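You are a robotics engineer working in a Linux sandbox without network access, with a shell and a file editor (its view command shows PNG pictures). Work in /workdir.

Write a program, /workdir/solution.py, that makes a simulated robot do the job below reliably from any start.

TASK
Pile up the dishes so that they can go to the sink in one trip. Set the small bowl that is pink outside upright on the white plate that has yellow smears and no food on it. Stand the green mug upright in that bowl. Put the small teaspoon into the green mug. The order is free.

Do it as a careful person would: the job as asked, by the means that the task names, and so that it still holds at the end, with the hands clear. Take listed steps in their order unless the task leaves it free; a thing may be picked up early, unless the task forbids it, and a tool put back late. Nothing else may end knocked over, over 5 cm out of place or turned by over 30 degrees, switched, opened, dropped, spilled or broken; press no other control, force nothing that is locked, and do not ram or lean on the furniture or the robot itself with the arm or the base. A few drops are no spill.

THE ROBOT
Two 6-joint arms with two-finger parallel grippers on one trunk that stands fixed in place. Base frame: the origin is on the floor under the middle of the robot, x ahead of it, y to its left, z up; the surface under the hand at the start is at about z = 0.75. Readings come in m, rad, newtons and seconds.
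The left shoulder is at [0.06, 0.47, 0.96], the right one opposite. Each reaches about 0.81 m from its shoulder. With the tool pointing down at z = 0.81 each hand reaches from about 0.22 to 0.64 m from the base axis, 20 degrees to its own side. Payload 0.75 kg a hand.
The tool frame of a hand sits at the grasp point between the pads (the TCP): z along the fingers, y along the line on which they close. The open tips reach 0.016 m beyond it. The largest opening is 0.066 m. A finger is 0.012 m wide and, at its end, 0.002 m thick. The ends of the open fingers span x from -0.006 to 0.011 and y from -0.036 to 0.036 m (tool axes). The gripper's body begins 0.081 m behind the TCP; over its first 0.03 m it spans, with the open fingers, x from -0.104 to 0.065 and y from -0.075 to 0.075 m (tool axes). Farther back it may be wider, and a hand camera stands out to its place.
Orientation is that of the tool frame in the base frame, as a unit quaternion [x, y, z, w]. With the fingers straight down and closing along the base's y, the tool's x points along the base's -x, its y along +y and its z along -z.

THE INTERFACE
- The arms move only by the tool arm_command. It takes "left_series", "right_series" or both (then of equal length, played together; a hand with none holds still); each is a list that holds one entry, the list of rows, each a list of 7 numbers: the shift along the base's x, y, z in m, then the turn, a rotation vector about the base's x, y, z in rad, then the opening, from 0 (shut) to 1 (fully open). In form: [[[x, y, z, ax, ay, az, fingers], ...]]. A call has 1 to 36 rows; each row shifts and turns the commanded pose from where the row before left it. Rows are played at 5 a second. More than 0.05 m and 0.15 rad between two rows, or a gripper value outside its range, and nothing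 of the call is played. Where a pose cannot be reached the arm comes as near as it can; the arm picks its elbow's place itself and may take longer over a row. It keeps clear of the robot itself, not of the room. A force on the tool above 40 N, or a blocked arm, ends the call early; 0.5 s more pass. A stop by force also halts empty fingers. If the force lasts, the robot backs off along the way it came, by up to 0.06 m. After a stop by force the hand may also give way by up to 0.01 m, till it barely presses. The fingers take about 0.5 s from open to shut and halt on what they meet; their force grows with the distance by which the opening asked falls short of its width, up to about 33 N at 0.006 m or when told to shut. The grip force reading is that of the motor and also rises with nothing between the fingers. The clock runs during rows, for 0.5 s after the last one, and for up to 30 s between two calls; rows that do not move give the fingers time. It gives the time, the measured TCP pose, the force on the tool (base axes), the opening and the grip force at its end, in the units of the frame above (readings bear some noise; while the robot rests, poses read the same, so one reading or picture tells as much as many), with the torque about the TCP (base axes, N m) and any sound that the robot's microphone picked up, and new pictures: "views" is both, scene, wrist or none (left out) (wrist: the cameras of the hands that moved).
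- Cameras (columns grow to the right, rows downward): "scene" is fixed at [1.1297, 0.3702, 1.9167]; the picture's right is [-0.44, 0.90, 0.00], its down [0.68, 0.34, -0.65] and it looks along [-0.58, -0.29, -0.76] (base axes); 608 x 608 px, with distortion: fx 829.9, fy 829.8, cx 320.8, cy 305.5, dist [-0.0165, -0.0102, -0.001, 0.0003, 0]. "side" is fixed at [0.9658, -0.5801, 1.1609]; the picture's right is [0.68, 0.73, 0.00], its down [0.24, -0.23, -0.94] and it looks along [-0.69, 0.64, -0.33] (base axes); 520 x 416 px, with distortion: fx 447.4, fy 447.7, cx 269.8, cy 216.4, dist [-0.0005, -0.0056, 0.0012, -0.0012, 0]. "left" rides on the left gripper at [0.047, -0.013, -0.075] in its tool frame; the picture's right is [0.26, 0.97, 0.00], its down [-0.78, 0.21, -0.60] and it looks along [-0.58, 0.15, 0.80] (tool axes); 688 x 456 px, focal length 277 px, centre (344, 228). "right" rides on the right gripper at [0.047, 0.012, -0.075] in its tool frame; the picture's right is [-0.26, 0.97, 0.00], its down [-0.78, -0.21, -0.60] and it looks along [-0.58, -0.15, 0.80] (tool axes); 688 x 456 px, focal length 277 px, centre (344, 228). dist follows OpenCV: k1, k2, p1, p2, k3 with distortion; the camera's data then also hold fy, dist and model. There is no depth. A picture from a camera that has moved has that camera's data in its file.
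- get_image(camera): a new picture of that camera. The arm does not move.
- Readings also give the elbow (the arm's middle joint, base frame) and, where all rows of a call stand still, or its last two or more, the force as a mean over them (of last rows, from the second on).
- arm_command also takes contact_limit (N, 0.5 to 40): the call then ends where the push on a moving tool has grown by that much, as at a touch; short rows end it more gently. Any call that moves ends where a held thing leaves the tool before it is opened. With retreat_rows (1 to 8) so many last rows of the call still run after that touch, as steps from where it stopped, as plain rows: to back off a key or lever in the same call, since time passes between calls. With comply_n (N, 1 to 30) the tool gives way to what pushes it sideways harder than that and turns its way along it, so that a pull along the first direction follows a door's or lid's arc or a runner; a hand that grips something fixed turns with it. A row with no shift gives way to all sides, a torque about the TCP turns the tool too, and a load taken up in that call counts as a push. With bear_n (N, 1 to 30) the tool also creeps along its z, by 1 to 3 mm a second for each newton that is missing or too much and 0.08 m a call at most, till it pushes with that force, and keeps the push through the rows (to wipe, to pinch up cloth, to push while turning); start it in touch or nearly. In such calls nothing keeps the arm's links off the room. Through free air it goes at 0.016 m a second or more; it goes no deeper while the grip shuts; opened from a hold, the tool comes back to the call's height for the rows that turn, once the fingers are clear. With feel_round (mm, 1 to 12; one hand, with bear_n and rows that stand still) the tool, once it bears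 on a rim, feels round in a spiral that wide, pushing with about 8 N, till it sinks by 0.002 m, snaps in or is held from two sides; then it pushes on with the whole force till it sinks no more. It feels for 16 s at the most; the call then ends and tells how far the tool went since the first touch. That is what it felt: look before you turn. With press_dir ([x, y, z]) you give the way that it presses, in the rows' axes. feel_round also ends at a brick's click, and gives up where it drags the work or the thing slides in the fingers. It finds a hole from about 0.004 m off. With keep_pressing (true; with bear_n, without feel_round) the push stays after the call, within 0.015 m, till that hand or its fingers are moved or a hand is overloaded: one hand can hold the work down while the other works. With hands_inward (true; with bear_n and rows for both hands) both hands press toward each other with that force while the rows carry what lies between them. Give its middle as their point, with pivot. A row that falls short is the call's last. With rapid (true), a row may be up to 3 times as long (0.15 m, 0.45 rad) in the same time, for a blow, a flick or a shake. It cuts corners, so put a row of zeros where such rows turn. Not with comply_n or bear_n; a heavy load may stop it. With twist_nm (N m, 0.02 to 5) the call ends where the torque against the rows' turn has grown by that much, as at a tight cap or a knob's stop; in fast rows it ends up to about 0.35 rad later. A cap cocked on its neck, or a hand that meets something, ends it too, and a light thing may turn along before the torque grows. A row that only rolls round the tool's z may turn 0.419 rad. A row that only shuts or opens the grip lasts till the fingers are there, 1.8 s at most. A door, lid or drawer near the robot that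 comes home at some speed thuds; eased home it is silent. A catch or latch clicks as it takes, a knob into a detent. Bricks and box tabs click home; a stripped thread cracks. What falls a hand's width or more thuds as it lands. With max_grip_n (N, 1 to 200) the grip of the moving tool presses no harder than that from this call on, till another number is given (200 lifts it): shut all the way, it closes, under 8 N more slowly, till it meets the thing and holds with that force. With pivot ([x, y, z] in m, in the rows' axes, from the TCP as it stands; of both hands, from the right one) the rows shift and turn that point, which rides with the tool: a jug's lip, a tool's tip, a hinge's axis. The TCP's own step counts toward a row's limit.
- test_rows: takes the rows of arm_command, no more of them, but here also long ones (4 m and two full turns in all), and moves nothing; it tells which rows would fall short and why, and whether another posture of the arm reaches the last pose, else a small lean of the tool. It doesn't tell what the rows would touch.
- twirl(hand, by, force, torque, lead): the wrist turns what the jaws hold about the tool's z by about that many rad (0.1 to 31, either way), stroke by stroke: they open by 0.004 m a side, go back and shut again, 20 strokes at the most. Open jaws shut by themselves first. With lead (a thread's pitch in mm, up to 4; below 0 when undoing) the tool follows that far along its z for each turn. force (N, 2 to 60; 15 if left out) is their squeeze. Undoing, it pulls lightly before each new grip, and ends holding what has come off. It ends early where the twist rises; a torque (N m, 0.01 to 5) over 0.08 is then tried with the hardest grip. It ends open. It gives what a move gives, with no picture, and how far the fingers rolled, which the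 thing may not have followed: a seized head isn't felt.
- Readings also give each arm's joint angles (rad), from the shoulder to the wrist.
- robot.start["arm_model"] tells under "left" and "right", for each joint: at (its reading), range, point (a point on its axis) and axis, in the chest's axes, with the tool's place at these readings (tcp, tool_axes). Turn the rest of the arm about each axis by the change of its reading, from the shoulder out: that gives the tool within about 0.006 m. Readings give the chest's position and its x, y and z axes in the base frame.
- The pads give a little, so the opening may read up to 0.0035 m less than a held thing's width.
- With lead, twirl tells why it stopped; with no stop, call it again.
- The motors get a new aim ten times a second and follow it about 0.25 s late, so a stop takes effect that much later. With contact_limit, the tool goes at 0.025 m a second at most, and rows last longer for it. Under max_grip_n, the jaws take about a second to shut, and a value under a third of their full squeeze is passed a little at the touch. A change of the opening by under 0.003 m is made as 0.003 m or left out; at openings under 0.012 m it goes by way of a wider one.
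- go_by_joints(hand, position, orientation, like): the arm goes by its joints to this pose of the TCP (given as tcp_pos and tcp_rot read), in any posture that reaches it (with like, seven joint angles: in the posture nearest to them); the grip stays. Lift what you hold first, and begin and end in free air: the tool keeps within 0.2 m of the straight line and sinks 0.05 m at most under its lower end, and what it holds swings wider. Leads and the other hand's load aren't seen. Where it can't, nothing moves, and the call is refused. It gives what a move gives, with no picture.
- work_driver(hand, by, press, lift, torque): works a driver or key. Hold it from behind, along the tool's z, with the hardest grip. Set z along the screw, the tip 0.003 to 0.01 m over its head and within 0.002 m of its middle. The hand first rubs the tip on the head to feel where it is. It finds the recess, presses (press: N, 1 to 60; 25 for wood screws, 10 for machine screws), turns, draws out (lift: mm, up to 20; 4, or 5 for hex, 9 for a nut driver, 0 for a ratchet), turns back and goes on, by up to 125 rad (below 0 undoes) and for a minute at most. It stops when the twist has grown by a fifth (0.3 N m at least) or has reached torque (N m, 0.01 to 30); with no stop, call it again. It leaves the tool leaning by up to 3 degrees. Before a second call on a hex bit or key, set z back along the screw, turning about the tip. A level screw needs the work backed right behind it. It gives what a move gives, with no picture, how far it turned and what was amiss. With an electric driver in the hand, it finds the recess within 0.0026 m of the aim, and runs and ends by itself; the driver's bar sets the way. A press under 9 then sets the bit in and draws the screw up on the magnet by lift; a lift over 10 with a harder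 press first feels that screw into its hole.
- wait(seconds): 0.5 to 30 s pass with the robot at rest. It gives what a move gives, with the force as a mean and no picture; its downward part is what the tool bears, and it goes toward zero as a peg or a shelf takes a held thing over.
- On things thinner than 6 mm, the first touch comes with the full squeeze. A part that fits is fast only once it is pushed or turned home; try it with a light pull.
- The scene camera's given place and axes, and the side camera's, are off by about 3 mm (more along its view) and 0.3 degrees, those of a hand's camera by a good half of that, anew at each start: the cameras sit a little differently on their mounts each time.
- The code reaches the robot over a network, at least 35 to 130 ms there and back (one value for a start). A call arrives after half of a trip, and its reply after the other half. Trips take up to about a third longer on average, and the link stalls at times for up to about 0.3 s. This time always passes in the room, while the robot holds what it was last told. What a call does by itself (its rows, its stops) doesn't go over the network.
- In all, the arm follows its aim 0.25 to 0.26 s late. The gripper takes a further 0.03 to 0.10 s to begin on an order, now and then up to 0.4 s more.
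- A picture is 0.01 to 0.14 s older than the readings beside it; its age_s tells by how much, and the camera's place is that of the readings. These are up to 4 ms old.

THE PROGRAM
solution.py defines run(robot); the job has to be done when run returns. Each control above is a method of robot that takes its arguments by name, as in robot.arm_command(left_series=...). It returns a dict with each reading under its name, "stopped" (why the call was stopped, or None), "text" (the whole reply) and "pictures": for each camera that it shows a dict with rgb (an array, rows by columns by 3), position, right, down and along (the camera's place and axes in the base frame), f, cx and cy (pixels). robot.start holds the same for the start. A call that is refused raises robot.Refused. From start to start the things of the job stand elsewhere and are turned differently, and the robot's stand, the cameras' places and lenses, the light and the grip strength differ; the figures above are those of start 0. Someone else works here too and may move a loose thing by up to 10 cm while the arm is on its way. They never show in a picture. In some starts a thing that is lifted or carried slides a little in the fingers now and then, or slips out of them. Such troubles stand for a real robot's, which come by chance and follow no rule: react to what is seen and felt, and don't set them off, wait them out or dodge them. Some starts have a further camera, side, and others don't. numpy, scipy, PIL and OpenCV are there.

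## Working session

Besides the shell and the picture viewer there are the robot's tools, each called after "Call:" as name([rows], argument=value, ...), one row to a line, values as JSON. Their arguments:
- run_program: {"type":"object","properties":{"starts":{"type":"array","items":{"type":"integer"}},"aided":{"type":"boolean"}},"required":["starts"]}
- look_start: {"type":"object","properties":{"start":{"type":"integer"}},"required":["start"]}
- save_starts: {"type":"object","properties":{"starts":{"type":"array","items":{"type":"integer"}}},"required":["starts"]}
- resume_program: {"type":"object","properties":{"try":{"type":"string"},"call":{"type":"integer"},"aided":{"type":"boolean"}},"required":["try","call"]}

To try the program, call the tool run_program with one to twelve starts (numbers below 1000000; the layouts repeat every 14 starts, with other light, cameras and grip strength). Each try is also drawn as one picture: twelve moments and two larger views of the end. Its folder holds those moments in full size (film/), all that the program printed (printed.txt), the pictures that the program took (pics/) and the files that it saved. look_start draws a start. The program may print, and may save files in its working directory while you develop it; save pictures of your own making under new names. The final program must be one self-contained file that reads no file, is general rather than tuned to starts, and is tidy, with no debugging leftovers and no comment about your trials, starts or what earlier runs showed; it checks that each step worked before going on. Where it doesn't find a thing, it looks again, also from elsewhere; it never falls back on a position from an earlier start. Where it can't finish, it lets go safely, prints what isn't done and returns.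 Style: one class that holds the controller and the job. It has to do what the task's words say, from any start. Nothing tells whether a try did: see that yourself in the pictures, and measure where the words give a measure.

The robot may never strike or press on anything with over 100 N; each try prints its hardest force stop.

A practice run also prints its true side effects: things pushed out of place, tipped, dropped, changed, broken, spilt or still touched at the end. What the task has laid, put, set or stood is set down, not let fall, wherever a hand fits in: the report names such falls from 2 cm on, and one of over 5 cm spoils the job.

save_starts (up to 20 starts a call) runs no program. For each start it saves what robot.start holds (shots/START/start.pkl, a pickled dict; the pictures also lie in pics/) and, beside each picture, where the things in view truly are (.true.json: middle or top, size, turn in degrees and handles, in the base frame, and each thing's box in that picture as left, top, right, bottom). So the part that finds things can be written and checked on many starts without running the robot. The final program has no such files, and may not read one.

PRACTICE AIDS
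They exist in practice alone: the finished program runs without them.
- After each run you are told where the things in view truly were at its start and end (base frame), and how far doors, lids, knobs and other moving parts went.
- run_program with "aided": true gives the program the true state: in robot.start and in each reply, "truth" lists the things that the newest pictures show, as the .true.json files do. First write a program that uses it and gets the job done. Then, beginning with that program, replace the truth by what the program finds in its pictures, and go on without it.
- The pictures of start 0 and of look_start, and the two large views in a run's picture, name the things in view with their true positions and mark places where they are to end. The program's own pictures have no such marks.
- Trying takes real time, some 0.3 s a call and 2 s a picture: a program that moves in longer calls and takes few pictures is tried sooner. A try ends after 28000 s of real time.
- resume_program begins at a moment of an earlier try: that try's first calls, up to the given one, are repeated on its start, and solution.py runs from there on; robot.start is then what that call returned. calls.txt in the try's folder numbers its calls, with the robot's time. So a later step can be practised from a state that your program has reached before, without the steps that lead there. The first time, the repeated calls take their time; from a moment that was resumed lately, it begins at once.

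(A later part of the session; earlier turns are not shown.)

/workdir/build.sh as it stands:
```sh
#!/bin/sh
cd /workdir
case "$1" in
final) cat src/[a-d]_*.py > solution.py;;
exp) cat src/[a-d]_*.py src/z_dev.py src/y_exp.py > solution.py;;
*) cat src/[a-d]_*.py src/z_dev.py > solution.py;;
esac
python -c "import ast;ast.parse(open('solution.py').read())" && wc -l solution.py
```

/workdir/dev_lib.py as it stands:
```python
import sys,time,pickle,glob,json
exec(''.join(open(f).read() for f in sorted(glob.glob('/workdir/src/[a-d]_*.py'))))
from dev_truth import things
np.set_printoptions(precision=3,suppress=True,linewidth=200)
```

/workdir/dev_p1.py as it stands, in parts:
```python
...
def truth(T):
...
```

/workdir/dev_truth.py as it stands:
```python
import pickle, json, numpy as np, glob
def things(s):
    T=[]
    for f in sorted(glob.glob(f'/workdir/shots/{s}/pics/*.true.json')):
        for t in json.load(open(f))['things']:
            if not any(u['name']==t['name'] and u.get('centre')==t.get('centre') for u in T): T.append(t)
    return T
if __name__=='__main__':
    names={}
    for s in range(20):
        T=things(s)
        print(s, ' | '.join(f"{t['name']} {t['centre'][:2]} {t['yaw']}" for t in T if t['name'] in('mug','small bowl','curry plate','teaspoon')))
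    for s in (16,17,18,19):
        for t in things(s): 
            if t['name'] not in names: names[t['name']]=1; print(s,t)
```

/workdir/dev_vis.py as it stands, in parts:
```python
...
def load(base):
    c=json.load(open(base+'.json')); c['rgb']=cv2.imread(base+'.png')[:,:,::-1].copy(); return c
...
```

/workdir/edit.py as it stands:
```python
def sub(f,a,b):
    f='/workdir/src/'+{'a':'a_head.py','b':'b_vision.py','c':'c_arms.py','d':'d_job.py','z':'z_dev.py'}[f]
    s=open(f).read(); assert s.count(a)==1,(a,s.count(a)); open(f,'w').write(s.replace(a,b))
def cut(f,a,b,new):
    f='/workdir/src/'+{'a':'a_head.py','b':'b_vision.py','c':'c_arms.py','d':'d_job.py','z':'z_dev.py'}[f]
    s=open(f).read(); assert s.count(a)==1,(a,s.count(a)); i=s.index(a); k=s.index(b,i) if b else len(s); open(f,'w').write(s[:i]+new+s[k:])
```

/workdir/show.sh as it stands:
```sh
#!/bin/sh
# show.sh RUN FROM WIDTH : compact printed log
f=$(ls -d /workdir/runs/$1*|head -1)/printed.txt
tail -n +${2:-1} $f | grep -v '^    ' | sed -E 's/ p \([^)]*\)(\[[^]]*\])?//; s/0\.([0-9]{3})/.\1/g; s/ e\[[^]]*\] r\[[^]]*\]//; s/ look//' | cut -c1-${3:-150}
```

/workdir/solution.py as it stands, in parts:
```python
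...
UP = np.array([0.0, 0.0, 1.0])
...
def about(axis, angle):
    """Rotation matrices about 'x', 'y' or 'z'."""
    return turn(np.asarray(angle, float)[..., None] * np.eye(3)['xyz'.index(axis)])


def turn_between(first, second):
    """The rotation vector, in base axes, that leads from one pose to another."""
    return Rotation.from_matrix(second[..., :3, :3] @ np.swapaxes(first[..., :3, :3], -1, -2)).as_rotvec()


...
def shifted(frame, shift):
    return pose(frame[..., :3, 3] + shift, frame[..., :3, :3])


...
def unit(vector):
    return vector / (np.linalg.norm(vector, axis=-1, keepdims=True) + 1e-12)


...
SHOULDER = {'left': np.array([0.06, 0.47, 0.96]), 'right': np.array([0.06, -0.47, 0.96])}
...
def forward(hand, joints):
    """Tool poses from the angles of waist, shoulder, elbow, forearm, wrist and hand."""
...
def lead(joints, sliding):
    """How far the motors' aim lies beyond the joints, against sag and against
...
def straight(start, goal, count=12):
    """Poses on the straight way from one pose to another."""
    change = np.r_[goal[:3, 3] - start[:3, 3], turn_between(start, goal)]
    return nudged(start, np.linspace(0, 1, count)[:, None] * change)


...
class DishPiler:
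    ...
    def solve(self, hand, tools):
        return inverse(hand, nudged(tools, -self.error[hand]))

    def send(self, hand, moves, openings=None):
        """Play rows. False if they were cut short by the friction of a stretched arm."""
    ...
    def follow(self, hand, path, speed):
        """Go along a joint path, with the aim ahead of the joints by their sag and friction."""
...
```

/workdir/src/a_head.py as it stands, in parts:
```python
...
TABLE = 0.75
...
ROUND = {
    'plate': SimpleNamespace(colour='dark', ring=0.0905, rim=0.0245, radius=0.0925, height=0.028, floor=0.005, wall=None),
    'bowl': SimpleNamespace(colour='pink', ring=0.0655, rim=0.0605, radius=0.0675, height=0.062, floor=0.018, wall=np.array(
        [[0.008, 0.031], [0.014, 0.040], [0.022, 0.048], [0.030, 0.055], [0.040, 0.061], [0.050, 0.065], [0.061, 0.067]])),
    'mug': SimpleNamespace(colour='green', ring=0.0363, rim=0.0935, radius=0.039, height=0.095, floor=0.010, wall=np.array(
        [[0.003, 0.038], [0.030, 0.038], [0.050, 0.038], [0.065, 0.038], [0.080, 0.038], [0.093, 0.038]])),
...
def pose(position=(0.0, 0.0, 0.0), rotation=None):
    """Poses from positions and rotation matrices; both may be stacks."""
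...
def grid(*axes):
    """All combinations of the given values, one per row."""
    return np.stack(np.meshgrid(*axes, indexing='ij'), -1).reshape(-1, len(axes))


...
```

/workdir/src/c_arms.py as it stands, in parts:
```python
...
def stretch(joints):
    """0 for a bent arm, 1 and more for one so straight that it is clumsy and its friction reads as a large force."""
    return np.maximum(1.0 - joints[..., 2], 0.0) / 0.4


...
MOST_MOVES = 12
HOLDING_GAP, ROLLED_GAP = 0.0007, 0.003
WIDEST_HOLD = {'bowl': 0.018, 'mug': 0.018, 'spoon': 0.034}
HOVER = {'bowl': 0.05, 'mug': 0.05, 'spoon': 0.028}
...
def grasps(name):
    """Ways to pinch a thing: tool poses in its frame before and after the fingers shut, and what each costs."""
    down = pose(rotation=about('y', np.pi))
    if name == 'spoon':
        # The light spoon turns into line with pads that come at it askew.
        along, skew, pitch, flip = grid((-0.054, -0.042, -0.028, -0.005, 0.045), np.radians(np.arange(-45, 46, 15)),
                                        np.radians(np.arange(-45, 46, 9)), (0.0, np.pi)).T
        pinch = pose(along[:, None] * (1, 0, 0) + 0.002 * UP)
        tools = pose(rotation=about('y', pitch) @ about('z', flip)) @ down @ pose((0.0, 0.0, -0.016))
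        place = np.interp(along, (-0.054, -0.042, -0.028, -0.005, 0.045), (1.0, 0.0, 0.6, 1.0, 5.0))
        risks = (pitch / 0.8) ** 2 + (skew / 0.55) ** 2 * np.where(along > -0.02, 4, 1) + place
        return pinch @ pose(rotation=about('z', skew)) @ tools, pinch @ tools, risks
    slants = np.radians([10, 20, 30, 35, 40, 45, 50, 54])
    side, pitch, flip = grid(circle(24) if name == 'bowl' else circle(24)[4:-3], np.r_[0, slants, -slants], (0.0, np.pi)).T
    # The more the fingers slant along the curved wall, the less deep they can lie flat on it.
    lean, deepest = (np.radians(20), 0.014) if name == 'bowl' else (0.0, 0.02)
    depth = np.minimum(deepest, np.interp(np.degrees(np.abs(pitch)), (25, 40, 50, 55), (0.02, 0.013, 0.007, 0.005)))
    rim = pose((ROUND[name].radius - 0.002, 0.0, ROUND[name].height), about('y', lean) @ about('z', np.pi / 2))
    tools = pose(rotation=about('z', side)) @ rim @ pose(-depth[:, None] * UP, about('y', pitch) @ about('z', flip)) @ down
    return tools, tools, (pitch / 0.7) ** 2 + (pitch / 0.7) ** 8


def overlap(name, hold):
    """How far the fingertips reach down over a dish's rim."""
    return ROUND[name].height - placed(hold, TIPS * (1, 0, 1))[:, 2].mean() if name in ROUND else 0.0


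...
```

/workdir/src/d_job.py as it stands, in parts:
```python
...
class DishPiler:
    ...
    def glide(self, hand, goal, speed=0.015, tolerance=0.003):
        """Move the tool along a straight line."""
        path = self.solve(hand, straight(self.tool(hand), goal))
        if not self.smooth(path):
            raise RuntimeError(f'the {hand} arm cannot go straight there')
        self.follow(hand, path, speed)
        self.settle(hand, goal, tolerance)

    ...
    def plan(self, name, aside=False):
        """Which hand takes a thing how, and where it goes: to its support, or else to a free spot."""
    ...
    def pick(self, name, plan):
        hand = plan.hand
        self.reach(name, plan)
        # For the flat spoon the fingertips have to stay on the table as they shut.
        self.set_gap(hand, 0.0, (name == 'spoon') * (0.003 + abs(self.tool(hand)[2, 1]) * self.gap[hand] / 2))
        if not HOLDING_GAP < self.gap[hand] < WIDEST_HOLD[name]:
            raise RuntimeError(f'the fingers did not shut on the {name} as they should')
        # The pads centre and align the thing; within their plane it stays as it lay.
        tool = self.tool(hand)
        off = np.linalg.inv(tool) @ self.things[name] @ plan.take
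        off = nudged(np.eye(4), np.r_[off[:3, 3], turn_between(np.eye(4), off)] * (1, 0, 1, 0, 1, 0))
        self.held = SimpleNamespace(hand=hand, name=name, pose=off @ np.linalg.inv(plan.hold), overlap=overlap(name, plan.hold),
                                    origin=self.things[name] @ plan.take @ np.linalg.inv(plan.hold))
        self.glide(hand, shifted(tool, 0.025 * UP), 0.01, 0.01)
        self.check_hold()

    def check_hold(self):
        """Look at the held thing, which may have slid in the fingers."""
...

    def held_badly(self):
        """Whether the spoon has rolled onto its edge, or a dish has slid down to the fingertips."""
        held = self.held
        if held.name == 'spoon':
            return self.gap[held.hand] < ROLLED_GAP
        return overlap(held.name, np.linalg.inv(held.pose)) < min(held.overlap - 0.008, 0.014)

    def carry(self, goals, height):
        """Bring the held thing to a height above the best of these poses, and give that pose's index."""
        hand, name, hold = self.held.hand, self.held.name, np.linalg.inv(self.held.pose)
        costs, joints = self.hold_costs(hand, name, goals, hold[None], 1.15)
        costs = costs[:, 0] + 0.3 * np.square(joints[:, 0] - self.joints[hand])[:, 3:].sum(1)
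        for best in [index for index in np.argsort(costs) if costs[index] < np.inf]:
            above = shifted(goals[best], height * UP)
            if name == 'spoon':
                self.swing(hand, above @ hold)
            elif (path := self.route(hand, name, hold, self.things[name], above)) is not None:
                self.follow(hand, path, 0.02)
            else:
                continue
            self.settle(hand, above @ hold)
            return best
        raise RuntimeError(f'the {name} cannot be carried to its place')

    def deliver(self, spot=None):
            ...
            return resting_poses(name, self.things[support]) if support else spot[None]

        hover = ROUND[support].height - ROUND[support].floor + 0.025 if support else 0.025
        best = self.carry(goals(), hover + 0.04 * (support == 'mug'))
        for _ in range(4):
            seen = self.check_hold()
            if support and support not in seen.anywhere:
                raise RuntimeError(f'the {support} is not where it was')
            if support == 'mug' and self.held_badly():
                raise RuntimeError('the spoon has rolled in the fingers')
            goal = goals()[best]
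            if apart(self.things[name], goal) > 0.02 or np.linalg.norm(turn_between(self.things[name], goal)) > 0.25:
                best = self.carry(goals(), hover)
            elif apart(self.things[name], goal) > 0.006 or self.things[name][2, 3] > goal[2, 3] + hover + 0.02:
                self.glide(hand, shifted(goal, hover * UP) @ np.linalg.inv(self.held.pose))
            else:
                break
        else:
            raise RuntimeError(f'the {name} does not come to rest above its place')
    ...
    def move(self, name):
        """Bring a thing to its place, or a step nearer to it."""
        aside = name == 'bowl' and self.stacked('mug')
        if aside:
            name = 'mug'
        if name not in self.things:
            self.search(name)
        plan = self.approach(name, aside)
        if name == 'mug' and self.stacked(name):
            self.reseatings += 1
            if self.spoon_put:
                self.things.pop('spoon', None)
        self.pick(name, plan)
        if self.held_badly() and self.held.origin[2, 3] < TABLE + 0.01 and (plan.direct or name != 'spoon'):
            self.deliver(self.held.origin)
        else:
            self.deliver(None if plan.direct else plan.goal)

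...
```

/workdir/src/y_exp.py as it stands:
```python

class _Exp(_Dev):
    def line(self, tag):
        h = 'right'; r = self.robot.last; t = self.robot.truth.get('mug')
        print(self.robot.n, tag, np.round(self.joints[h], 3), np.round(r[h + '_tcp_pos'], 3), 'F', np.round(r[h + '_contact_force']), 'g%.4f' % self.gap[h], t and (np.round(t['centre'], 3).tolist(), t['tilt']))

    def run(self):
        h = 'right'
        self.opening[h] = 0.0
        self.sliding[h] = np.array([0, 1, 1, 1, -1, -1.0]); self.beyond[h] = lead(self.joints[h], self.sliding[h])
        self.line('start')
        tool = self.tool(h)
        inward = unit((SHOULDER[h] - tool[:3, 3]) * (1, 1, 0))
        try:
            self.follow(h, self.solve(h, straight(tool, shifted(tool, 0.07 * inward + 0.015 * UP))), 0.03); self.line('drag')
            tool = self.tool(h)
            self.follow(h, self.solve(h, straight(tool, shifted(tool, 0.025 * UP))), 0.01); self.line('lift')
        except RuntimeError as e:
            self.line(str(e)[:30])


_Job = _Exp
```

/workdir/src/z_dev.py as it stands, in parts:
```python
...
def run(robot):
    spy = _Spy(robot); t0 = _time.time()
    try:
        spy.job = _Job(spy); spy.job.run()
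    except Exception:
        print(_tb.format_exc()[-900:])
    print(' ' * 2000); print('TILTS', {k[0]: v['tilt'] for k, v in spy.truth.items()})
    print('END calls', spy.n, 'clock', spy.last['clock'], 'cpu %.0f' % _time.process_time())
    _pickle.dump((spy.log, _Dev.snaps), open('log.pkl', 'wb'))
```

Call:
resume_program(try="017_start92", call=76, aided=true)

```text
start 92: the program ran to its end; ended at 120 s after 2 calls; force stops 3, the hardest at 40 N; side effects: shelf mug tipped; shelf mug is still touched; picture: runs/019_start92/film.png
truly, at the start (base frame, m): small bowl middle [0.278, 0.146, 0.781], turned 94.0 degrees; curry plate middle [0.34, -0.224, 0.764], turned -120.0 degrees; mug middle [0.648, -0.099, 0.797], turned -139.0 degrees; teaspoon middle [0.621, -0.366, 0.757], turned -177.0 degrees; toothpick holder middle [0.278, -0.411, 0.764], turned -46.0 degrees; chicken scrap middle [0.63, -0.482, 0.765], turned -117.0 degrees; jug lid middle [0.482, -0.652, 0.97], turned 28.0 degrees; tumbler middle [0.53, 0.245, 0.796], turned -90.0 degrees; chicken bone middle [0.645, -0.489, 0.766], turned -142.0 degrees; chicken scrap middle [0.651, -0.509, 0.767], turned -70.0 degrees; flatbread piece middle [0.665, -0.492, 0.758]; chicken scrap middle [0.672, -0.495, 0.765], turned -105.0 degrees
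truly, at the end (base frame, m): small bowl middle [0.338, -0.222, 0.786], turned 81.0 degrees; curry plate middle [0.34, -0.224, 0.764], turned -120.0 degrees; mug middle [0.588, -0.052, 0.806], turned -137.0 degrees; teaspoon middle [0.621, -0.366, 0.757], turned -177.0 degrees; bread crumb middle [0.614, 0.087, 0.752], turned -40.0 degrees; bread crumb middle [0.598, 0.097, 0.752], turned 60.0 degrees; bread crumb middle [0.61, 0.1, 0.752], turned -90.0 degrees; bread crumb middle [0.617, 0.111, 0.752], turned 10.0 degrees; mug middle [0.665, 0.225, 0.797], turned 110.0 degrees; tumbler middle [0.53, 0.245, 0.796], turned -90.0 degrees; salt shaker middle [0.86, 0.0, 0.794], turned -90.0 degrees; tumbler middle [0.835, 0.1, 0.796], turned -90.0 degrees
0 start [ 0.663  1.112  0.705  0.298  0.475 -0.335] [0.625 0.005 0.838] F [19. 10.  9.] g0.0101 ([0.631, -0.026, 0.799], 9)
1 drag [ 0.663  0.817  1.295  0.618  0.241 -0.658] [ 0.566 -0.04   0.835] F [18. 12. -7.] g0.0047 ([0.593, -0.051, 0.795], 40)
2 lift [ 0.663  0.785  1.29   0.517  0.295 -0.548] [ 0.562 -0.041  0.849] F [ 12.   9. -11.] g0.0045 ([0.588, -0.052, 0.806], 40)
TILTS {'b': 0, 'p': 0, 'm': 40, 's': 0}
END calls 2 clock 119.6 cpu 0
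```

```bash
cd /workdir; sed -i 's/0.07 \* inward + 0.015 \* UP))), 0.03)/0.04 * inward + 0.05 * UP))), 0.03)/' src/y_exp.py; ./build.sh exp; sed -i "s/print(' ' \* 2000); //" solution.py
```

```text
1663 solution.py
```

Call:
resume_program(try="017_start92", call=76, aided=true)

```text
start 92: the program ran to its end; ended at 120 s after 2 calls; force stops 0; side effects: shelf mug is still touched; picture: runs/020_start92/film.png
truly, at the start (base frame, m): small bowl middle [0.278, 0.146, 0.781], turned 94.0 degrees; curry plate middle [0.34, -0.224, 0.764], turned -120.0 degrees; mug middle [0.648, -0.099, 0.797], turned -139.0 degrees; teaspoon middle [0.621, -0.366, 0.757], turned -177.0 degrees; toothpick holder middle [0.278, -0.411, 0.764], turned -46.0 degrees; chicken scrap middle [0.63, -0.482, 0.765], turned -117.0 degrees; jug lid middle [0.482, -0.652, 0.97], turned 28.0 degrees; tumbler middle [0.53, 0.245, 0.796], turned -90.0 degrees; chicken bone middle [0.645, -0.489, 0.766], turned -142.0 degrees; chicken scrap middle [0.651, -0.509, 0.767], turned -70.0 degrees; flatbread piece middle [0.665, -0.492, 0.758]; chicken scrap middle [0.672, -0.495, 0.765], turned -105.0 degrees
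truly, at the end (base frame, m): small bowl middle [0.338, -0.222, 0.786], turned 81.0 degrees; curry plate middle [0.34, -0.224, 0.764], turned -120.0 degrees; mug middle [0.607, -0.038, 0.813], turned -132.0 degrees; teaspoon middle [0.621, -0.366, 0.757], turned -177.0 degrees; bread crumb middle [0.614, 0.087, 0.752], turned -40.0 degrees; bread crumb middle [0.598, 0.097, 0.752], turned 60.0 degrees; bread crumb middle [0.61, 0.1, 0.752], turned -90.0 degrees; bread crumb middle [0.617, 0.111, 0.752], turned 10.0 degrees; mug middle [0.665, 0.225, 0.797], turned 110.0 degrees; tumbler middle [0.53, 0.245, 0.796], turned -90.0 degrees; salt shaker middle [0.86, 0.0, 0.794], turned -90.0 degrees; tumbler middle [0.835, 0.1, 0.796], turned -90.0 degrees
0 start [ 0.663  1.112  0.705  0.298  0.475 -0.335] [0.625 0.005 0.838] F [19. 10.  9.] g0.0101 ([0.631, -0.026, 0.799], 9)
1 drag [ 0.668  0.867  1.079  0.358  0.396 -0.377] [ 0.586 -0.02   0.864] F [22. 16. -6.] g0.0036 ([0.61, -0.037, 0.799], 14)
2 lift [ 0.668  0.846  1.054  0.307  0.461 -0.321] [ 0.585 -0.021  0.879] F [  0.  -0. -13.] g0.0038 ([0.607, -0.038, 0.813], 13)
TILTS {'b': 0, 'p': 0, 'm': 13, 's': 0}
END calls 2 clock 119.5 cpu 0
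```

```bash
cd /workdir; cat > src/y_exp.py <<'E'

class _Exp(_Dev):
    def line(self, tag):
        h = 'right'; r = self.robot.last; t = self.robot.truth.get('mug')
        print(self.robot.n, tag, np.round(self.joints[h], 3), np.round(r[h + '_tcp_pos'], 3), 'F', np.round(r[h + '_contact_force']), 'g%.4f' % self.gap[h], t and (np.round(t['centre'], 3).tolist(), t['tilt']))

    def run(self):
        h = 'right'
        self.opening[h] = 0.0
        self.sliding[h] = np.array([0, -1, -1, -1, 1, 1.0]); self.beyond[h] = lead(self.joints[h], self.sliding[h])
        self.line('start')
        tool = self.tool(h)
        inward = unit((SHOULDER[h] - tool[:3, 3]) * (1, 1, 0))
        try:
            self.follow(h, self.solve(h, straight(tool, shifted(tool, 0.05 * inward + 0.03 * UP))), 0.03); self.line('drag')
            tool = self.tool(h)
            self.follow(h, self.solve(h, straight(tool, shifted(tool, 0.025 * UP))), 0.01); self.line('lift')
        except RuntimeError as e:
            self.line(str(e)[:30])


_Job = _Exp
E
./build.sh exp; sed -i "s/print(' ' \* 2000); //" solution.py
```

```text
1663 solution.py
```

Call:
resume_program(try="017_start92", call=87, aided=true)

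```text
start 92: the program ran to its end; ended at 141 s after 8 calls; force stops 15, the hardest at 40 N; side effects: shelf mug is still touched; picture: runs/021_start92/film.png
truly, at the start (base frame, m): small bowl middle [0.278, 0.146, 0.781], turned 94.0 degrees; curry plate middle [0.34, -0.224, 0.764], turned -120.0 degrees; mug middle [0.648, -0.099, 0.797], turned -139.0 degrees; teaspoon middle [0.621, -0.366, 0.757], turned -177.0 degrees; toothpick holder middle [0.278, -0.411, 0.764], turned -46.0 degrees; chicken scrap middle [0.63, -0.482, 0.765], turned -117.0 degrees; jug lid middle [0.482, -0.652, 0.97], turned 28.0 degrees; tumbler middle [0.53, 0.245, 0.796], turned -90.0 degrees; chicken bone middle [0.645, -0.489, 0.766], turned -142.0 degrees; chicken scrap middle [0.651, -0.509, 0.767], turned -70.0 degrees; flatbread piece middle [0.665, -0.492, 0.758]; chicken scrap middle [0.672, -0.495, 0.765], turned -105.0 degrees
truly, at the end (base frame, m): small bowl middle [0.338, -0.222, 0.786], turned 81.0 degrees; curry plate middle [0.34, -0.224, 0.764], turned -120.0 degrees; mug middle [0.628, -0.031, 0.805], turned -137.0 degrees; teaspoon middle [0.621, -0.366, 0.757], turned -177.0 degrees; bread crumb middle [0.614, 0.087, 0.752], turned -40.0 degrees; bread crumb middle [0.598, 0.097, 0.752], turned 60.0 degrees; bread crumb middle [0.61, 0.1, 0.752], turned -90.0 degrees; bread crumb middle [0.617, 0.111, 0.752], turned 10.0 degrees; mug middle [0.665, 0.225, 0.797], turned 110.0 degrees; tumbler middle [0.835, 0.1, 0.796], turned -90.0 degrees; salt shaker middle [0.86, 0.0, 0.794], turned -90.0 degrees; tumbler middle [0.53, 0.245, 0.796], turned -90.0 degrees
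0 start [ 0.665  1.072  0.66   0.227  0.616 -0.206] [0.62  0.001 0.867] F [ 16.  11. -16.] g0.0050 ([0.636, -0.022, 0.82], 17)
1 STOPPED stopped in row 3 (right hand): the force on the tool passed its limit 
2 STOPPED stopped in row 3 (right hand): the force on the tool passed its limit 
3 STOPPED stopped in row 4 (right hand): the force on the tool passed its limit 
4 STOPPED stopped in row 3 (right hand): the force on the tool passed its limit 
5 STOPPED stopped in row 3 (right hand): the force on the tool passed its limit 
6 STOPPED stopped in row 4 (right hand): the force on the tool passed its limit 
7 STOPPED stopped in row 5 (right hand): the force on the tool passed its limit 
8 STOPPED stopped in row 3 (right hand): the force on the tool passed its limit 
8 the right arm is held up [ 0.663  1.044  0.754  0.244  0.588 -0.223] [ 0.611 -0.007  0.85 ] F [-22. -16.  -2.] g0.0049 ([0.628, -0.032, 0.805], 16)
TILTS {'b': 0, 'p': 0, 'm': 16, 's': 0}
END calls 8 clock 141.3 cpu 0
```

```bash
cd /workdir; cat > dev_f2.py <<'E'
from dev_lib import *
for d in sorted(glob.glob('runs/*/log.pkl')):
    tag=d.split('/')[1]
    if int(tag[:3])<13 or int(tag[:3])>17: continue
    log,snaps=pickle.load(open(d,'rb')); prev=log[0][3]
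    for n,name,kw,rep in log:
        if name!='arm_command': continue
        h='left' if 'left_series' in kw else 'right'; rows=np.array(kw[h+'_series'][0])
        q0=np.array(prev[h+'_joint angles'])[[0,1,3,4,5,6]]; q=np.array(rep[h+'_joint angles'])[[0,1,3,4,5,6]]
        prev=rep
        if q[2]<0.8 and not rep['stopped'] and abs(q[1]-q0[1])>0.01 and abs(q[2]-q0[2])>0.01:
            F=np.array(rep[h+'_contact_force']); p=np.array(rep[h+'_tcp_pos']); s=np.array([0.06,0.47 if h=='left' else -0.47,0.96]); r=(p-s)*(1,1,0); r/=np.linalg.norm(r)
            print('HELD' if rows[-1,6]<0.01 else 'free','sh%s el%s'%('+-'[int(q[1]<q0[1])],'+-'[int(q[2]<q0[2])]),'el %.2f sh %.2f'%(q[2],q[1]),'Fr %4.0f Fz %4.0f'%(F@r,F[2]),tag[1:],n,'d',np.round((q-q0)[1:3],2))
E
python dev_f2.py | sort | awk '{k=$1$2$3; c[k]++; if (c[k]<=12) print}'
```

```text
HELD sh+ el+ el 0.70 sh 0.90 Fr   -7 Fz    0 14_start45 68 d [0.01 0.01]
HELD sh+ el+ el 0.72 sh 0.97 Fr   -7 Fz    1 14_start45 71 d [0.06 0.02]
HELD sh+ el+ el 0.78 sh 0.95 Fr    8 Fz    2 13_start31 219 d [0.01 0.02]
HELD sh+ el- el 0.67 sh 0.91 Fr  -37 Fz   -6 14_start45 59 d [ 0.31 -0.69]
HELD sh+ el- el 0.67 sh 1.09 Fr  -34 Fz   -1 17_start92 146 d [ 0.01 -0.01]
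HELD sh+ el- el 0.70 sh 1.08 Fr   -7 Fz    2 17_start92 133 d [ 0.04 -0.02]
HELD sh+ el- el 0.75 sh 0.83 Fr  -30 Fz   -7 16_start77 77 d [ 0.03 -0.04]
HELD sh+ el- el 0.75 sh 0.87 Fr  -32 Fz   -6 17_start87 82 d [ 0.04 -0.04]
HELD sh+ el- el 0.76 sh 0.94 Fr  -34 Fz   -6 13_start31 216 d [ 0.02 -0.03]
HELD sh+ el- el 0.78 sh 0.92 Fr  -33 Fz   -5 13_start31 213 d [ 0.05 -0.08]
HELD sh+ el- el 0.79 sh 0.80 Fr  -29 Fz   -8 16_start77 76 d [ 0.02 -0.06]
HELD sh+ el- el 0.80 sh 0.84 Fr  -33 Fz   -8 17_start87 81 d [ 0.06 -0.14]
HELD sh- el- el 0.74 sh 1.08 Fr    1 Fz  -12 17_start92 170 d [-0.01 -0.02]
free sh+ el+ el 0.68 sh 1.04 Fr    7 Fz    6 17_start92 72 d [0.01 0.01]
free sh+ el+ el 0.71 sh 1.05 Fr    8 Fz    6 17_start94 80 d [0.06 0.08]
free sh+ el+ el 0.73 sh 1.09 Fr    7 Fz    5 17_start92 73 d [0.05 0.05]
free sh+ el+ el 0.75 sh 1.03 Fr  -22 Fz    4 17_start92 162 d [0.01 0.03]
free sh+ el+ el 0.75 sh 1.09 Fr    3 Fz    5 17_start92 165 d [0.04 0.02]
free sh+ el+ el 0.76 sh 1.07 Fr   -1 Fz    6 17_start92 113 d [0.04 0.04]
free sh+ el+ el 0.76 sh 1.07 Fr  -18 Fz    4 17_start92 53 d [0.05 0.04]
free sh+ el- el 0.45 sh 1.23 Fr  -27 Fz    3 15_start54 221 d [ 0.14 -0.27]
free sh+ el- el 0.53 sh 1.20 Fr  -32 Fz    5 15_start54 240 d [ 0.07 -0.1 ]
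free sh+ el- el 0.54 sh 1.21 Fr  -32 Fz    4 15_start54 165 d [ 0.03 -0.04]
free sh+ el- el 0.57 sh 1.18 Fr  -33 Fz    3 15_start54 164 d [ 0.17 -0.32]
free sh+ el- el 0.58 sh 1.16 Fr  -30 Fz    4 15_start54 195 d [ 0.25 -0.3 ]
free sh+ el- el 0.61 sh 1.13 Fr  -10 Fz    4 15_start47 255 d [ 0.22 -0.23]
free sh+ el- el 0.63 sh 0.98 Fr   13 Fz    5 17_start94 78 d [ 0.72 -1.02]
free sh+ el- el 0.64 sh 1.13 Fr  -28 Fz    2 15_start54 238 d [ 0.21 -0.23]
free sh+ el- el 0.64 sh 1.13 Fr  -32 Fz    3 15_start54 150 d [ 0.13 -0.26]
free sh+ el- el 0.66 sh 1.12 Fr  -32 Fz    3 15_start54 183 d [ 0.22 -0.23]
free sh+ el- el 0.67 sh 1.03 Fr  -32 Fz    0 17_start92 69 d [ 0.18 -0.28]
free sh+ el- el 0.69 sh 1.06 Fr  -31 Fz    1 16_start64 124 d [ 0.22 -0.22]
free sh- el+ el 0.71 sh 1.02 Fr   35 Fz   -5 15_start54 199 d [-0.14  0.13]
free sh- el+ el 0.74 sh 0.86 Fr   33 Fz    1 15_start54 230 d [-0.37  0.25]
free sh- el+ el 0.76 sh 0.98 Fr   33 Fz   -4 15_start47 259 d [-0.15  0.16]
free sh- el+ el 0.76 sh 1.00 Fr   30 Fz   -6 15_start54 154 d [-0.13  0.12]
free sh- el+ el 0.78 sh 0.99 Fr   32 Fz   -5 15_start54 187 d [-0.14  0.12]
free sh- el+ el 0.78 sh 1.04 Fr   33 Fz   -6 16_start64 126 d [-0.02  0.1 ]
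free sh- el- el 0.56 sh 1.03 Fr    1 Fz   -7 17_start92 190 d [-0.04 -0.13]
free sh- el- el 0.59 sh 1.00 Fr    1 Fz   -9 17_start92 63 d [-0.04 -0.13]
free sh- el- el 0.59 sh 1.05 Fr   27 Fz   -5 17_start92 103 d [-0.05 -0.1 ]
free sh- el- el 0.60 sh 0.97 Fr   -5 Fz   -9 14_start45 81 d [-0.01 -0.14]
free sh- el- el 0.61 sh 1.05 Fr   -2 Fz   -9 17_start92 153 d [-0.04 -0.08]
free sh- el- el 0.66 sh 1.00 Fr   -2 Fz   -7 16_start64 161 d [-0.04 -0.12]
free sh- el- el 0.68 sh 1.04 Fr   -0 Fz   -8 17_start91 124 d [-0.06 -0.09]
free sh- el- el 0.71 sh 0.93 Fr    5 Fz   -8 13_start31 225 d [-0.04 -0.09]
free sh- el- el 0.71 sh 1.00 Fr   -4 Fz   -8 16_start64 135 d [-0.04 -0.09]
free sh- el- el 0.74 sh 0.91 Fr   -5 Fz   -9 15_start59 64 d [-0.03 -0.1 ]
```

```bash
cd /workdir; cat > src/y_exp.py <<'E'

class _Exp(_Dev):
    def line(self, tag):
        h = 'right'; r = self.robot.last; t = self.robot.truth.get('mug')
        F = np.array(r[h + '_contact_force']); M = np.array(r[h + '_wrist_torque']); p = np.array(r[h + '_tcp_pos']); e = np.array(r[h + '_elbow'])
        ax = about('z', self.joints[h][0])[:, 1]
        print(self.robot.n, tag, np.round(self.joints[h][[1, 2, 4]], 3), 'z%.3f' % p[2], 'F', np.round(F), 'ts %.1f te %.1f' % (ax @ (M + np.cross(p - SHOULDER[h], F)), ax @ (M + np.cross(p - e, F))), 'g%.4f' % self.gap[h], t and (round(t['centre'][2], 3), t['tilt']))

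    def run(self):
        h = 'right'
        self.opening[h] = 0.0
        self.line('start')
        aim = self.joints[h].copy()
        def go(ds, de, dw=0):
            nonlocal aim
            new = aim + (0, ds, de, 0, dw, 0); a, b = forward(h, aim), forward(h, new)
            ok = self.send(h, np.tile(np.r_[b[:3, 3] - a[:3, 3], turn_between(a, b)] / 2, (2, 1)))
            aim = new if ok else self.joints[h].copy()
            self.line('lead %.3f %.3f' % tuple((aim - self.joints[h])[1:3]))
        try:
            for _ in range(7): go(-0.02, 0)
            go(0.03, 0)
            for _ in range(4): go(0, 0.02)
        except RuntimeError as e:
            self.line(str(e)[:30])


_Job = _Exp
E
./build.sh exp; sed -i "s/print(' ' \* 2000); //" solution.py
```

```text
1669 solution.py
```

Call:
resume_program(try="017_start92", call=85, aided=true)

```text
start 92: the program ran to its end; ended at 141 s after 12 calls; force stops 8, the hardest at 40 N; side effects: shelf mug is still touched; picture: runs/022_start92/film.png
truly, at the start (base frame, m): small bowl middle [0.278, 0.146, 0.781], turned 94.0 degrees; curry plate middle [0.34, -0.224, 0.764], turned -120.0 degrees; mug middle [0.648, -0.099, 0.797], turned -139.0 degrees; teaspoon middle [0.621, -0.366, 0.757], turned -177.0 degrees; toothpick holder middle [0.278, -0.411, 0.764], turned -46.0 degrees; chicken scrap middle [0.63, -0.482, 0.765], turned -117.0 degrees; jug lid middle [0.482, -0.652, 0.97], turned 28.0 degrees; tumbler middle [0.53, 0.245, 0.796], turned -90.0 degrees; chicken bone middle [0.645, -0.489, 0.766], turned -142.0 degrees; chicken scrap middle [0.651, -0.509, 0.767], turned -70.0 degrees; flatbread piece middle [0.665, -0.492, 0.758]; chicken scrap middle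 [0.672, -0.495, 0.765], turned -105.0 degrees
truly, at the end (base frame, m): small bowl middle [0.338, -0.222, 0.786], turned 81.0 degrees; curry plate middle [0.34, -0.224, 0.764], turned -120.0 degrees; mug middle [0.629, -0.023, 0.799], turned -135.0 degrees; teaspoon middle [0.621, -0.366, 0.757], turned -177.0 degrees; bread crumb middle [0.614, 0.087, 0.752], turned -40.0 degrees; bread crumb middle [0.598, 0.097, 0.752], turned 60.0 degrees; bread crumb middle [0.61, 0.1, 0.752], turned -90.0 degrees; bread crumb middle [0.617, 0.111, 0.752], turned 10.0 degrees; mug middle [0.665, 0.225, 0.797], turned 110.0 degrees; tumbler middle [0.835, 0.1, 0.796], turned -90.0 degrees; tumbler middle [0.53, 0.245, 0.796], turned -90.0 degrees; salt shaker middle [0.86, 0.0, 0.794], turned -90.0 degrees
0 STOPPED stopped in row 4 (right hand): the force on the tool passed its limit 
0 start [1.073 0.723 0.525] z0.851 F [ 4.  3. -1.] ts -0.1 te -0.8 g0.0050 (0.805, 19)
1 lead -0.020 0.011 [1.073 0.712 0.539] z0.854 F [-16. -12.  -5.] ts 5.3 te 5.7 g0.0050 (0.808, 19)
2 lead -0.040 0.014 [1.073 0.709 0.536] z0.855 F [27. 21. -8.] ts 2.8 te -2.7 g0.0050 (0.809, 19)
3 lead -0.059 0.025 [1.072 0.698 0.546] z0.860 F [ 18.  15. -10.] ts 5.2 te 0.2 g0.0050 (0.813, 19)
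4 lead -0.077 0.044 [1.07  0.679 0.559] z0.868 F [  5.   4. -14.] ts 9.6 te 4.9 g0.0050 (0.821, 20)
5 STOPPED stopped in row 2 (right hand): the force on the tool passed its limit 
5 lead 0.000 0.000 [1.07  0.679 0.553] z0.870 F [-3. -2. -1.] ts 0.5 te 0.6 g0.0050 (0.823, 20)
6 lead -0.020 0.005 [1.07  0.674 0.569] z0.869 F [-6. -4. -5.] ts 4.3 te 3.6 g0.0050 (0.823, 20)
7 lead -0.040 0.005 [1.07  0.674 0.567] z0.870 F [26. 20. -8.] ts 3.2 te -2.1 g0.0050 (0.823, 20)
8 lead -0.010 -0.026 [1.07  0.705 0.541] z0.859 F [20. 15. -4.] ts 0.9 te -2.6 g0.0050 (0.813, 19)
9 lead -0.010 -0.008 [1.07  0.707 0.545] z0.858 F [10.  9. -3.] ts 0.9 te -1.2 g0.0050 (0.812, 19)
10 lead -0.010 -0.007 [1.07  0.726 0.553] z0.848 F [ 2.  3. -5.] ts 3.1 te 1.2 g0.0050 (0.802, 17)
11 lead -0.010 0.006 [1.07  0.733 0.553] z0.845 F [10.  8. -4.] ts 0.7 te -1.4 g0.0050 (0.8, 17)
12 lead -0.003 0.007 [1.063 0.752 0.548] z0.843 F [21. 19. -1.] ts -2.9 te -5.8 g0.0049 (0.799, 18)
TILTS {'b': 0, 'p': 0, 'm': 18, 's': 0}
END calls 12 clock 141.2 cpu 0
```

```bash
cd /workdir; cat > /tmp/e1.py <<'E'
import sys; sys.path.insert(0,'/workdir')
from edit import *
sub('c',"grid((-0.054, -0.042, -0.028, -0.005, 0.045), np.radians","grid(SPOON_PINCHES[0], np.radians")
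sub('c',"place = np.interp(along, (-0.054, -0.042, -0.028, -0.005, 0.045), (1.0, 0.0, 0.6, 1.0, 5.0))\n        risks = (pitch / 0.8) ** 2 + (skew / 0.55) ** 2 * np.where(along > -0.02, 4, 1) + place",
 "risks = (pitch / 0.8) ** 2 + (skew / 0.45) ** 2 * np.where(along > -0.02, 3, 1) + np.interp(along, *SPOON_PINCHES)")
sub('c',"HOLDING_GAP, ROLLED_GAP = 0.0007, 0.003\n","HOLDING_GAP = 0.0007\n# Places along the spoon at which it can be pinched, and how unsafe each is.\nSPOON_PINCHES = ((-0.05, -0.041, -0.033, -0.024, -0.005, 0.045), (3.0, 1.5, 0.0, 0.7, 1.0, 5.0))\n")
cut('d',"    def held_badly(self):","    def carry(",'''    def held_badly(self):
        """Whether a dish has slid down to the fingertips."""
        held = self.held
        return held.name in ROUND and overlap(held.name, np.linalg.inv(held.pose)) < min(held.overlap - 0.008, 0.014)

''')
sub('d',"""            if support == 'mug' and self.held_badly():
                raise RuntimeError('the spoon has rolled in the fingers')
""","")
sub('d',"if self.held_badly() and self.held.origin[2, 3] < TABLE + 0.01 and (plan.direct or name != 'spoon'):","if self.held_badly() and self.held.origin[2, 3] < TABLE + 0.01:")
sub('d',"""        self.glide(hand, shifted(tool, 0.025 * UP), 0.01, 0.01)
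        self.check_hold()
""","""        if name in ROUND and stretch(self.joints[hand]) > 0.5:
            # A stretched arm gets a load up only if it is drawn in briskly as it rises.
            inward = 0.04 * unit((SHOULDER[hand] - tool[:3, 3]) * (1, 1, 0))
            self.follow(hand, self.solve(hand, straight(tool, shifted(tool, inward + 0.06 * UP))), 0.03)
            self.held.origin = shifted(self.held.origin, inward)
        else:
            self.glide(hand, shifted(tool, 0.025 * UP), 0.01, 0.01)
        self.check_hold()
""")
E
python /tmp/e1.py; ./build.sh
```

```text
1644 solution.py
```

Call:
resume_program(try="017_start92", call=45, aided=true)

```text
start 92: the program ran to its end; ended at 213 s after 67 calls; force stops 0; side effects: none; picture: runs/023_start92/film.png
truly, at the start (base frame, m): small bowl middle [0.278, 0.146, 0.781], turned 94.0 degrees; curry plate middle [0.34, -0.224, 0.764], turned -120.0 degrees; mug middle [0.648, -0.099, 0.797], turned -139.0 degrees; teaspoon middle [0.621, -0.366, 0.757], turned -177.0 degrees; toothpick holder middle [0.278, -0.411, 0.764], turned -46.0 degrees; chicken scrap middle [0.63, -0.482, 0.765], turned -117.0 degrees; jug lid middle [0.482, -0.652, 0.97], turned 28.0 degrees; tumbler middle [0.53, 0.245, 0.796], turned -90.0 degrees; chicken bone middle [0.645, -0.489, 0.766], turned -142.0 degrees; chicken scrap middle [0.651, -0.509, 0.767], turned -70.0 degrees; flatbread piece middle [0.665, -0.492, 0.758]; chicken scrap middle [0.672, -0.495, 0.765], turned -105.0 degrees
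truly, at the end (base frame, m): small bowl middle [0.338, -0.222, 0.786], turned 81.0 degrees; curry plate middle [0.34, -0.224, 0.764], turned -120.0 degrees; mug middle [0.638, -0.034, 0.797], turned -148.0 degrees; teaspoon middle [0.621, -0.366, 0.757], turned -177.0 degrees; jug lid middle [0.482, -0.652, 0.97], turned 28.0 degrees; holder cap middle [0.254, -0.434, 0.764], turned -49.0 degrees; toothpick holder middle [0.278, -0.411, 0.764], turned -46.0 degrees; water jug middle [0.46, -0.664, 0.859], turned 28.0 degrees; yoghurt plate middle [0.296, -0.755, 0.764], turned -15.0 degrees
-1.2, -3.2, 3.1] g0.0659 
55 175s look r S:bm W:bm e[0, -8, 9] r[-2.5, -3.1, 2.5] g0.0659 
59 191s look l S:bm W:bm e[13, -5, -7] r[0.1, -0.0, -1.3] g0.0661 
63 203s look l S:bm W: e[0, 1, -9] r[0.3, -0.7, -0.5] g0.0661 
Trouble: the plate was not found
Not done: the bowl was not seen in its place on the plate.
Not done: the mug was not seen in its place in the bowl.
Not done: the spoon was not seen in its place in the mug.
                                                                                                                                                                                                                                                                                                                                                                                                                                                                                                                                                                                                                                                                                                                                                                                                                                                                                                                                                                                                                                                                                                                                                                                                                                                                                                                                                                                                                        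                                                                                                                                                                                                                                                                                                                                                                                                                                                                                                                                                                                                                                                        
TILTS {'b': 0, 'p': 0, 'm': 0, 's': 0}
END calls 67 clock 213.2 cpu 10
```

```bash
cd /workdir; cat > src/y_exp.py <<'E'

class _Exp(_Dev):
    def run(self):
        self.things['plate'] = pose((0.342, -0.230, 0.75))
        super().run()


_Job = _Exp
E
./build.sh exp
```

```text
1652 solution.py
```

Call:
resume_program(try="017_start92", call=45, aided=true)

```text
start 92: the program ran to its end; ended at 322 s after 173 calls; force stops 9, the hardest at 40 N; side effects: none; picture: runs/024_start92/film.png
truly, at the start (base frame, m): small bowl middle [0.278, 0.146, 0.781], turned 94.0 degrees; curry plate middle [0.34, -0.224, 0.764], turned -120.0 degrees; mug middle [0.648, -0.099, 0.797], turned -139.0 degrees; teaspoon middle [0.621, -0.366, 0.757], turned -177.0 degrees; toothpick holder middle [0.278, -0.411, 0.764], turned -46.0 degrees; chicken scrap middle [0.63, -0.482, 0.765], turned -117.0 degrees; jug lid middle [0.482, -0.652, 0.97], turned 28.0 degrees; tumbler middle [0.53, 0.245, 0.796], turned -90.0 degrees; chicken bone middle [0.645, -0.489, 0.766], turned -142.0 degrees; chicken scrap middle [0.651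, -0.509, 0.767], turned -70.0 degrees; flatbread piece middle [0.665, -0.492, 0.758]; chicken scrap middle [0.672, -0.495, 0.765], turned -105.0 degrees
truly, at the end (base frame, m): small bowl middle [0.339, -0.219, 0.786], turned 80.0 degrees; curry plate middle [0.34, -0.224, 0.764], turned -120.0 degrees; mug middle [0.336, -0.227, 0.821], turned -96.0 degrees; teaspoon middle [0.356, -0.22, 0.846], turned 139.0 degrees; jug lid middle [0.482, -0.652, 0.97], turned 28.0 degrees; holder cap middle [0.254, -0.434, 0.764], turned -49.0 degrees; toothpick holder middle [0.278, -0.411, 0.764], turned -46.0 degrees; water jug middle [0.46, -0.664, 0.859], turned 28.0 degrees; yoghurt plate middle [0.296, -0.755, 0.764], turned -15.0 degrees
:bmp W:bm e[2, -4, 6] r[-1.0, -0.9, 2.7] g0.0068 s* (0.354 -0.229 0.958 t72)[-0 -11 1 T75]
163 300s look r S:bmp W: e[2, -4, 6] r[-1.0, -0.9, 2.7] g0.0068 s* (0.353 -0.228 0.871 t72)[-1 -12 2 T75]
165 land [ 3.3 -1.5]
169 313s SURVEY p (0.343 -0.231 0.750 t0)[3 -7 -0 T0] m (0.344 -0.212 0.773 t6)[3 -8 -2 T6] b (0.340 -0.226 0.755 t0)[1 -7 0 T0]
172 317s look r S:bmp W:bmp e[0, -8, -4] r[-1.7, -2.3, 2.4] g0.0659 
UNDONE []
                                                                                                                                                                                                                                                                                                                                                                                                                                                                                                                                                                                                                                                                                                                                                                                                                                                                                                                                                                                                                                                                                                                                                                                                                                                                   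                                                                                                                                                                                                                                                                                                                                                                                                                                                                                                                                                                                                                                                                                                                                                                                                             
TILTS {'b': 0, 'p': 0, 'm': 6, 's': 67}
END calls 173 clock 321.6 cpu 22
```

```bash
cd /workdir; ./show.sh 024 1 150 | head -70
```

```text
2 72s SURVEY m (.658 -.029 .750 t0)[5 -6 0 T0] b (.340 -.229 .755 t0)[2 -7 0 T0] s (.622 -.375 .750 t0)[1 -9 0 T0]
UNDONE ['mug', 'spoon']
PLAN mug right 13.67 direct elbow 0.71 tilt 50 50 
5 80s r S:bm W:m g.0418 m (.658 -.029 .750 t0)[5 -6 0 T0]
8 83s r S:bmp W:m g.0418 m (.658 -.029 .750 t0)[5 -6 0 T0]
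12 87s r S:bmp W:m g.0418 m (.659 -.030 .750 t0)[5 -7 0 T0]
14 STOPPED stopped in row 6 (right hand): the force on the tool passed its limit 
Trouble: the right arm was stopped: stopped in row 6 (right hand): the force on the tool passed its limit at 40 N (the readings are from after the sto
18 94s r S:bmp W:m g.0076 m* (.628 -.050 .779 t1)[4 -9 0 T2]
22 99s r S:bmp W:m g.0068 m* (.662 -.025 .772 t4)[3 -9 0 T6]
25 103s r S:bmp W:m g.0068 m* (.660 -.028 .774 t0)[4 -8 1 T2]
26 STOPPED stopped in row 6 (right hand): the force on the tool passed its limit 
28 STOPPED stopped in row 5 (right hand): the force on the tool passed its limit 
31 STOPPED stopped in row 2 (right hand): the force on the tool passed its limit 
37 land [9.  1.7 5.7 5.2 2.  1.4 1.5 5.6]
42 134s SURVEY m (.660 -.023 .750 t0)[6 -7 0 T0] b (.340 -.229 .755 t0)[2 -7 0 T0] s (.622 -.375 .750 t0)[1 -9 0 T0]
UNDONE ['mug', 'spoon']
PLAN mug right 12.97 direct elbow 0.72 tilt 50 50 
45 141s r S:bm W:m g.0418 m (.660 -.023 .750 t0)[6 -7 0 T0]
48 144s r S:bmp W:m g.0418 m (.660 -.023 .750 t0)[6 -7 0 T0]
52 149s r S:bmp W:m g.0418 m (.660 -.024 .750 t0)[6 -7 0 T0]
54 STOPPED stopped in row 6 (right hand): the force on the tool passed its limit 
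55 STOPPED stopped in row 4 (right hand): the force on the tool passed its limit 
56 STOPPED stopped in row 4 (right hand): the force on the tool passed its limit 
57 STOPPED stopped in row 4 (right hand): the force on the tool passed its limit 
58 STOPPED stopped in row 4 (right hand): the force on the tool passed its limit 
61 160s r S:bmp W:m g.0070 m* (.632 -.048 .812 t2)[4 -10 0 T5]
67 172s r S:bmp W:m g.0070 m* (.332 -.219 .845 t2)[9 -6 7 T4]
70 174s r S:bmp W:m g.0070 m* (.337 -.218 .842 t1)[7 -6 7 T3]
73 177s r S:bmp W:m g.0070 m* (.339 -.221 .796 t1)[8 -9 8 T3]
79 land [11.6  8.9  7.   5.9  5.5  5.3]
83 194s SURVEY m (.339 -.214 .774 t4)[-0 -9 -1 T6] b (.340 -.226 .755 t0)[1 -7 0 T0] s (.622 -.375 .750 t0)[1 -9 0 T0]
UNDONE ['spoon']
PLAN spoon right 5.09 relay elbow 1.25 tilt 27 27 along -33 skew -30
85 200s sight z.849 s (.621 -.363 .749 t3)[-0 3 -1 T0]
87 202s sight z.793 s (.621 -.363 .743 t6)[-0 3 -8 T0]
90 205s sight z.786 s (.623 -.364 .741 t10)[1 1 -9 T0]
92 207s sight z.788 s (.623 -.365 .742 t6)[3 0 -8 T0]
PLAN spoon right 4.94 relay elbow 1.18 tilt 26 27 along -33 skew -30
96 214s sight z.842 s (.623 -.363 .741 t1)[2 2 -9 T0]
98 216s sight z.785 s (.624 -.362 .744 t5)[3 4 -6 T0]
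107 land [18.1 16.1 11.9  8.   3.4  1.8 -0.  -0.2  0.1]
108 225s sight z.768 s (.625 -.367 .747 t5)[3 -1 -3 T0]
113 230s r S:bmp W: g.0016 s* (.632 -.346 .774 t5)[6 3 -4 T88]
114 SLIDE spoon [-9. -1. -8.] g.0016 T93 z.802
117 237s r S:bmp W: g.0016 s* (.571 -.302 .775 t0)[6 4 -16 T93]
122 241s r S:bmp W: g.0016 s* (.569 -.302 .770 t1)[6 3 -16 T94]
126 land [ 9.6  5.2 -0.5]
130 255s SURVEY m (.342 -.213 .774 t5)[2 -8 -1 T6] b (.340 -.226 .755 t0)[1 -7 0 T0] s (.557 -.323 .750 t0)[3 -5 0 T18]
UNDONE ['spoon']
PLAN spoon right 0.87 direct elbow 1.16 tilt 0 72 along -33 skew 0
133 261s r S:bmp W:bmp g.0661 s (.557 -.323 .750 t0)[3 -5 0 T18]
135 267s sight z.856 s (.563 -.311 .746 t3)[9 7 -4 T18]
137 269s sight z.790 s (.562 -.312 .744 t5)[8 7 -6 T18]
147 land [14.5 13.7 12.3  8.3  3.4  1.3 -3.4 -5.3 -5.7 -5.6]
148 280s sight z.767 s (.560 -.313 .750 t8)[6 6 -0 T18]
153 284s r S:bmp W: g.0068 s* (.564 -.309 .775 t3)[6 4 0 T20]
154 SLIDE spoon [ -1. -13. -10.] g.0068 T75 z1.002
157 293s r S:bmp W:bp g.0068 s* (.353 -.226 .999 t72)[2 -10 1 T74]
160 296s r S:bmp W:bm g.0068 s* (.354 -.229 .958 t72)[-0 -11 1 T75]
163 300s r S:bmp W: g.0068 s* (.353 -.228 .871 t72)[-1 -12 2 T75]
165 land [ 3.3 -1.5]
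169 313s SURVEY m (.344 -.212 .773 t6)[3 -8 -2 T6] b (.340 -.226 .755 t0)[1 -7 0 T0]
172 317s r S:bmp W:bmp g.0659 
UNDONE []
TILTS {'b': 0, 'p': 0, 'm': 6, 's': 67}
END calls 173 clock 321.6 cpu 22
```

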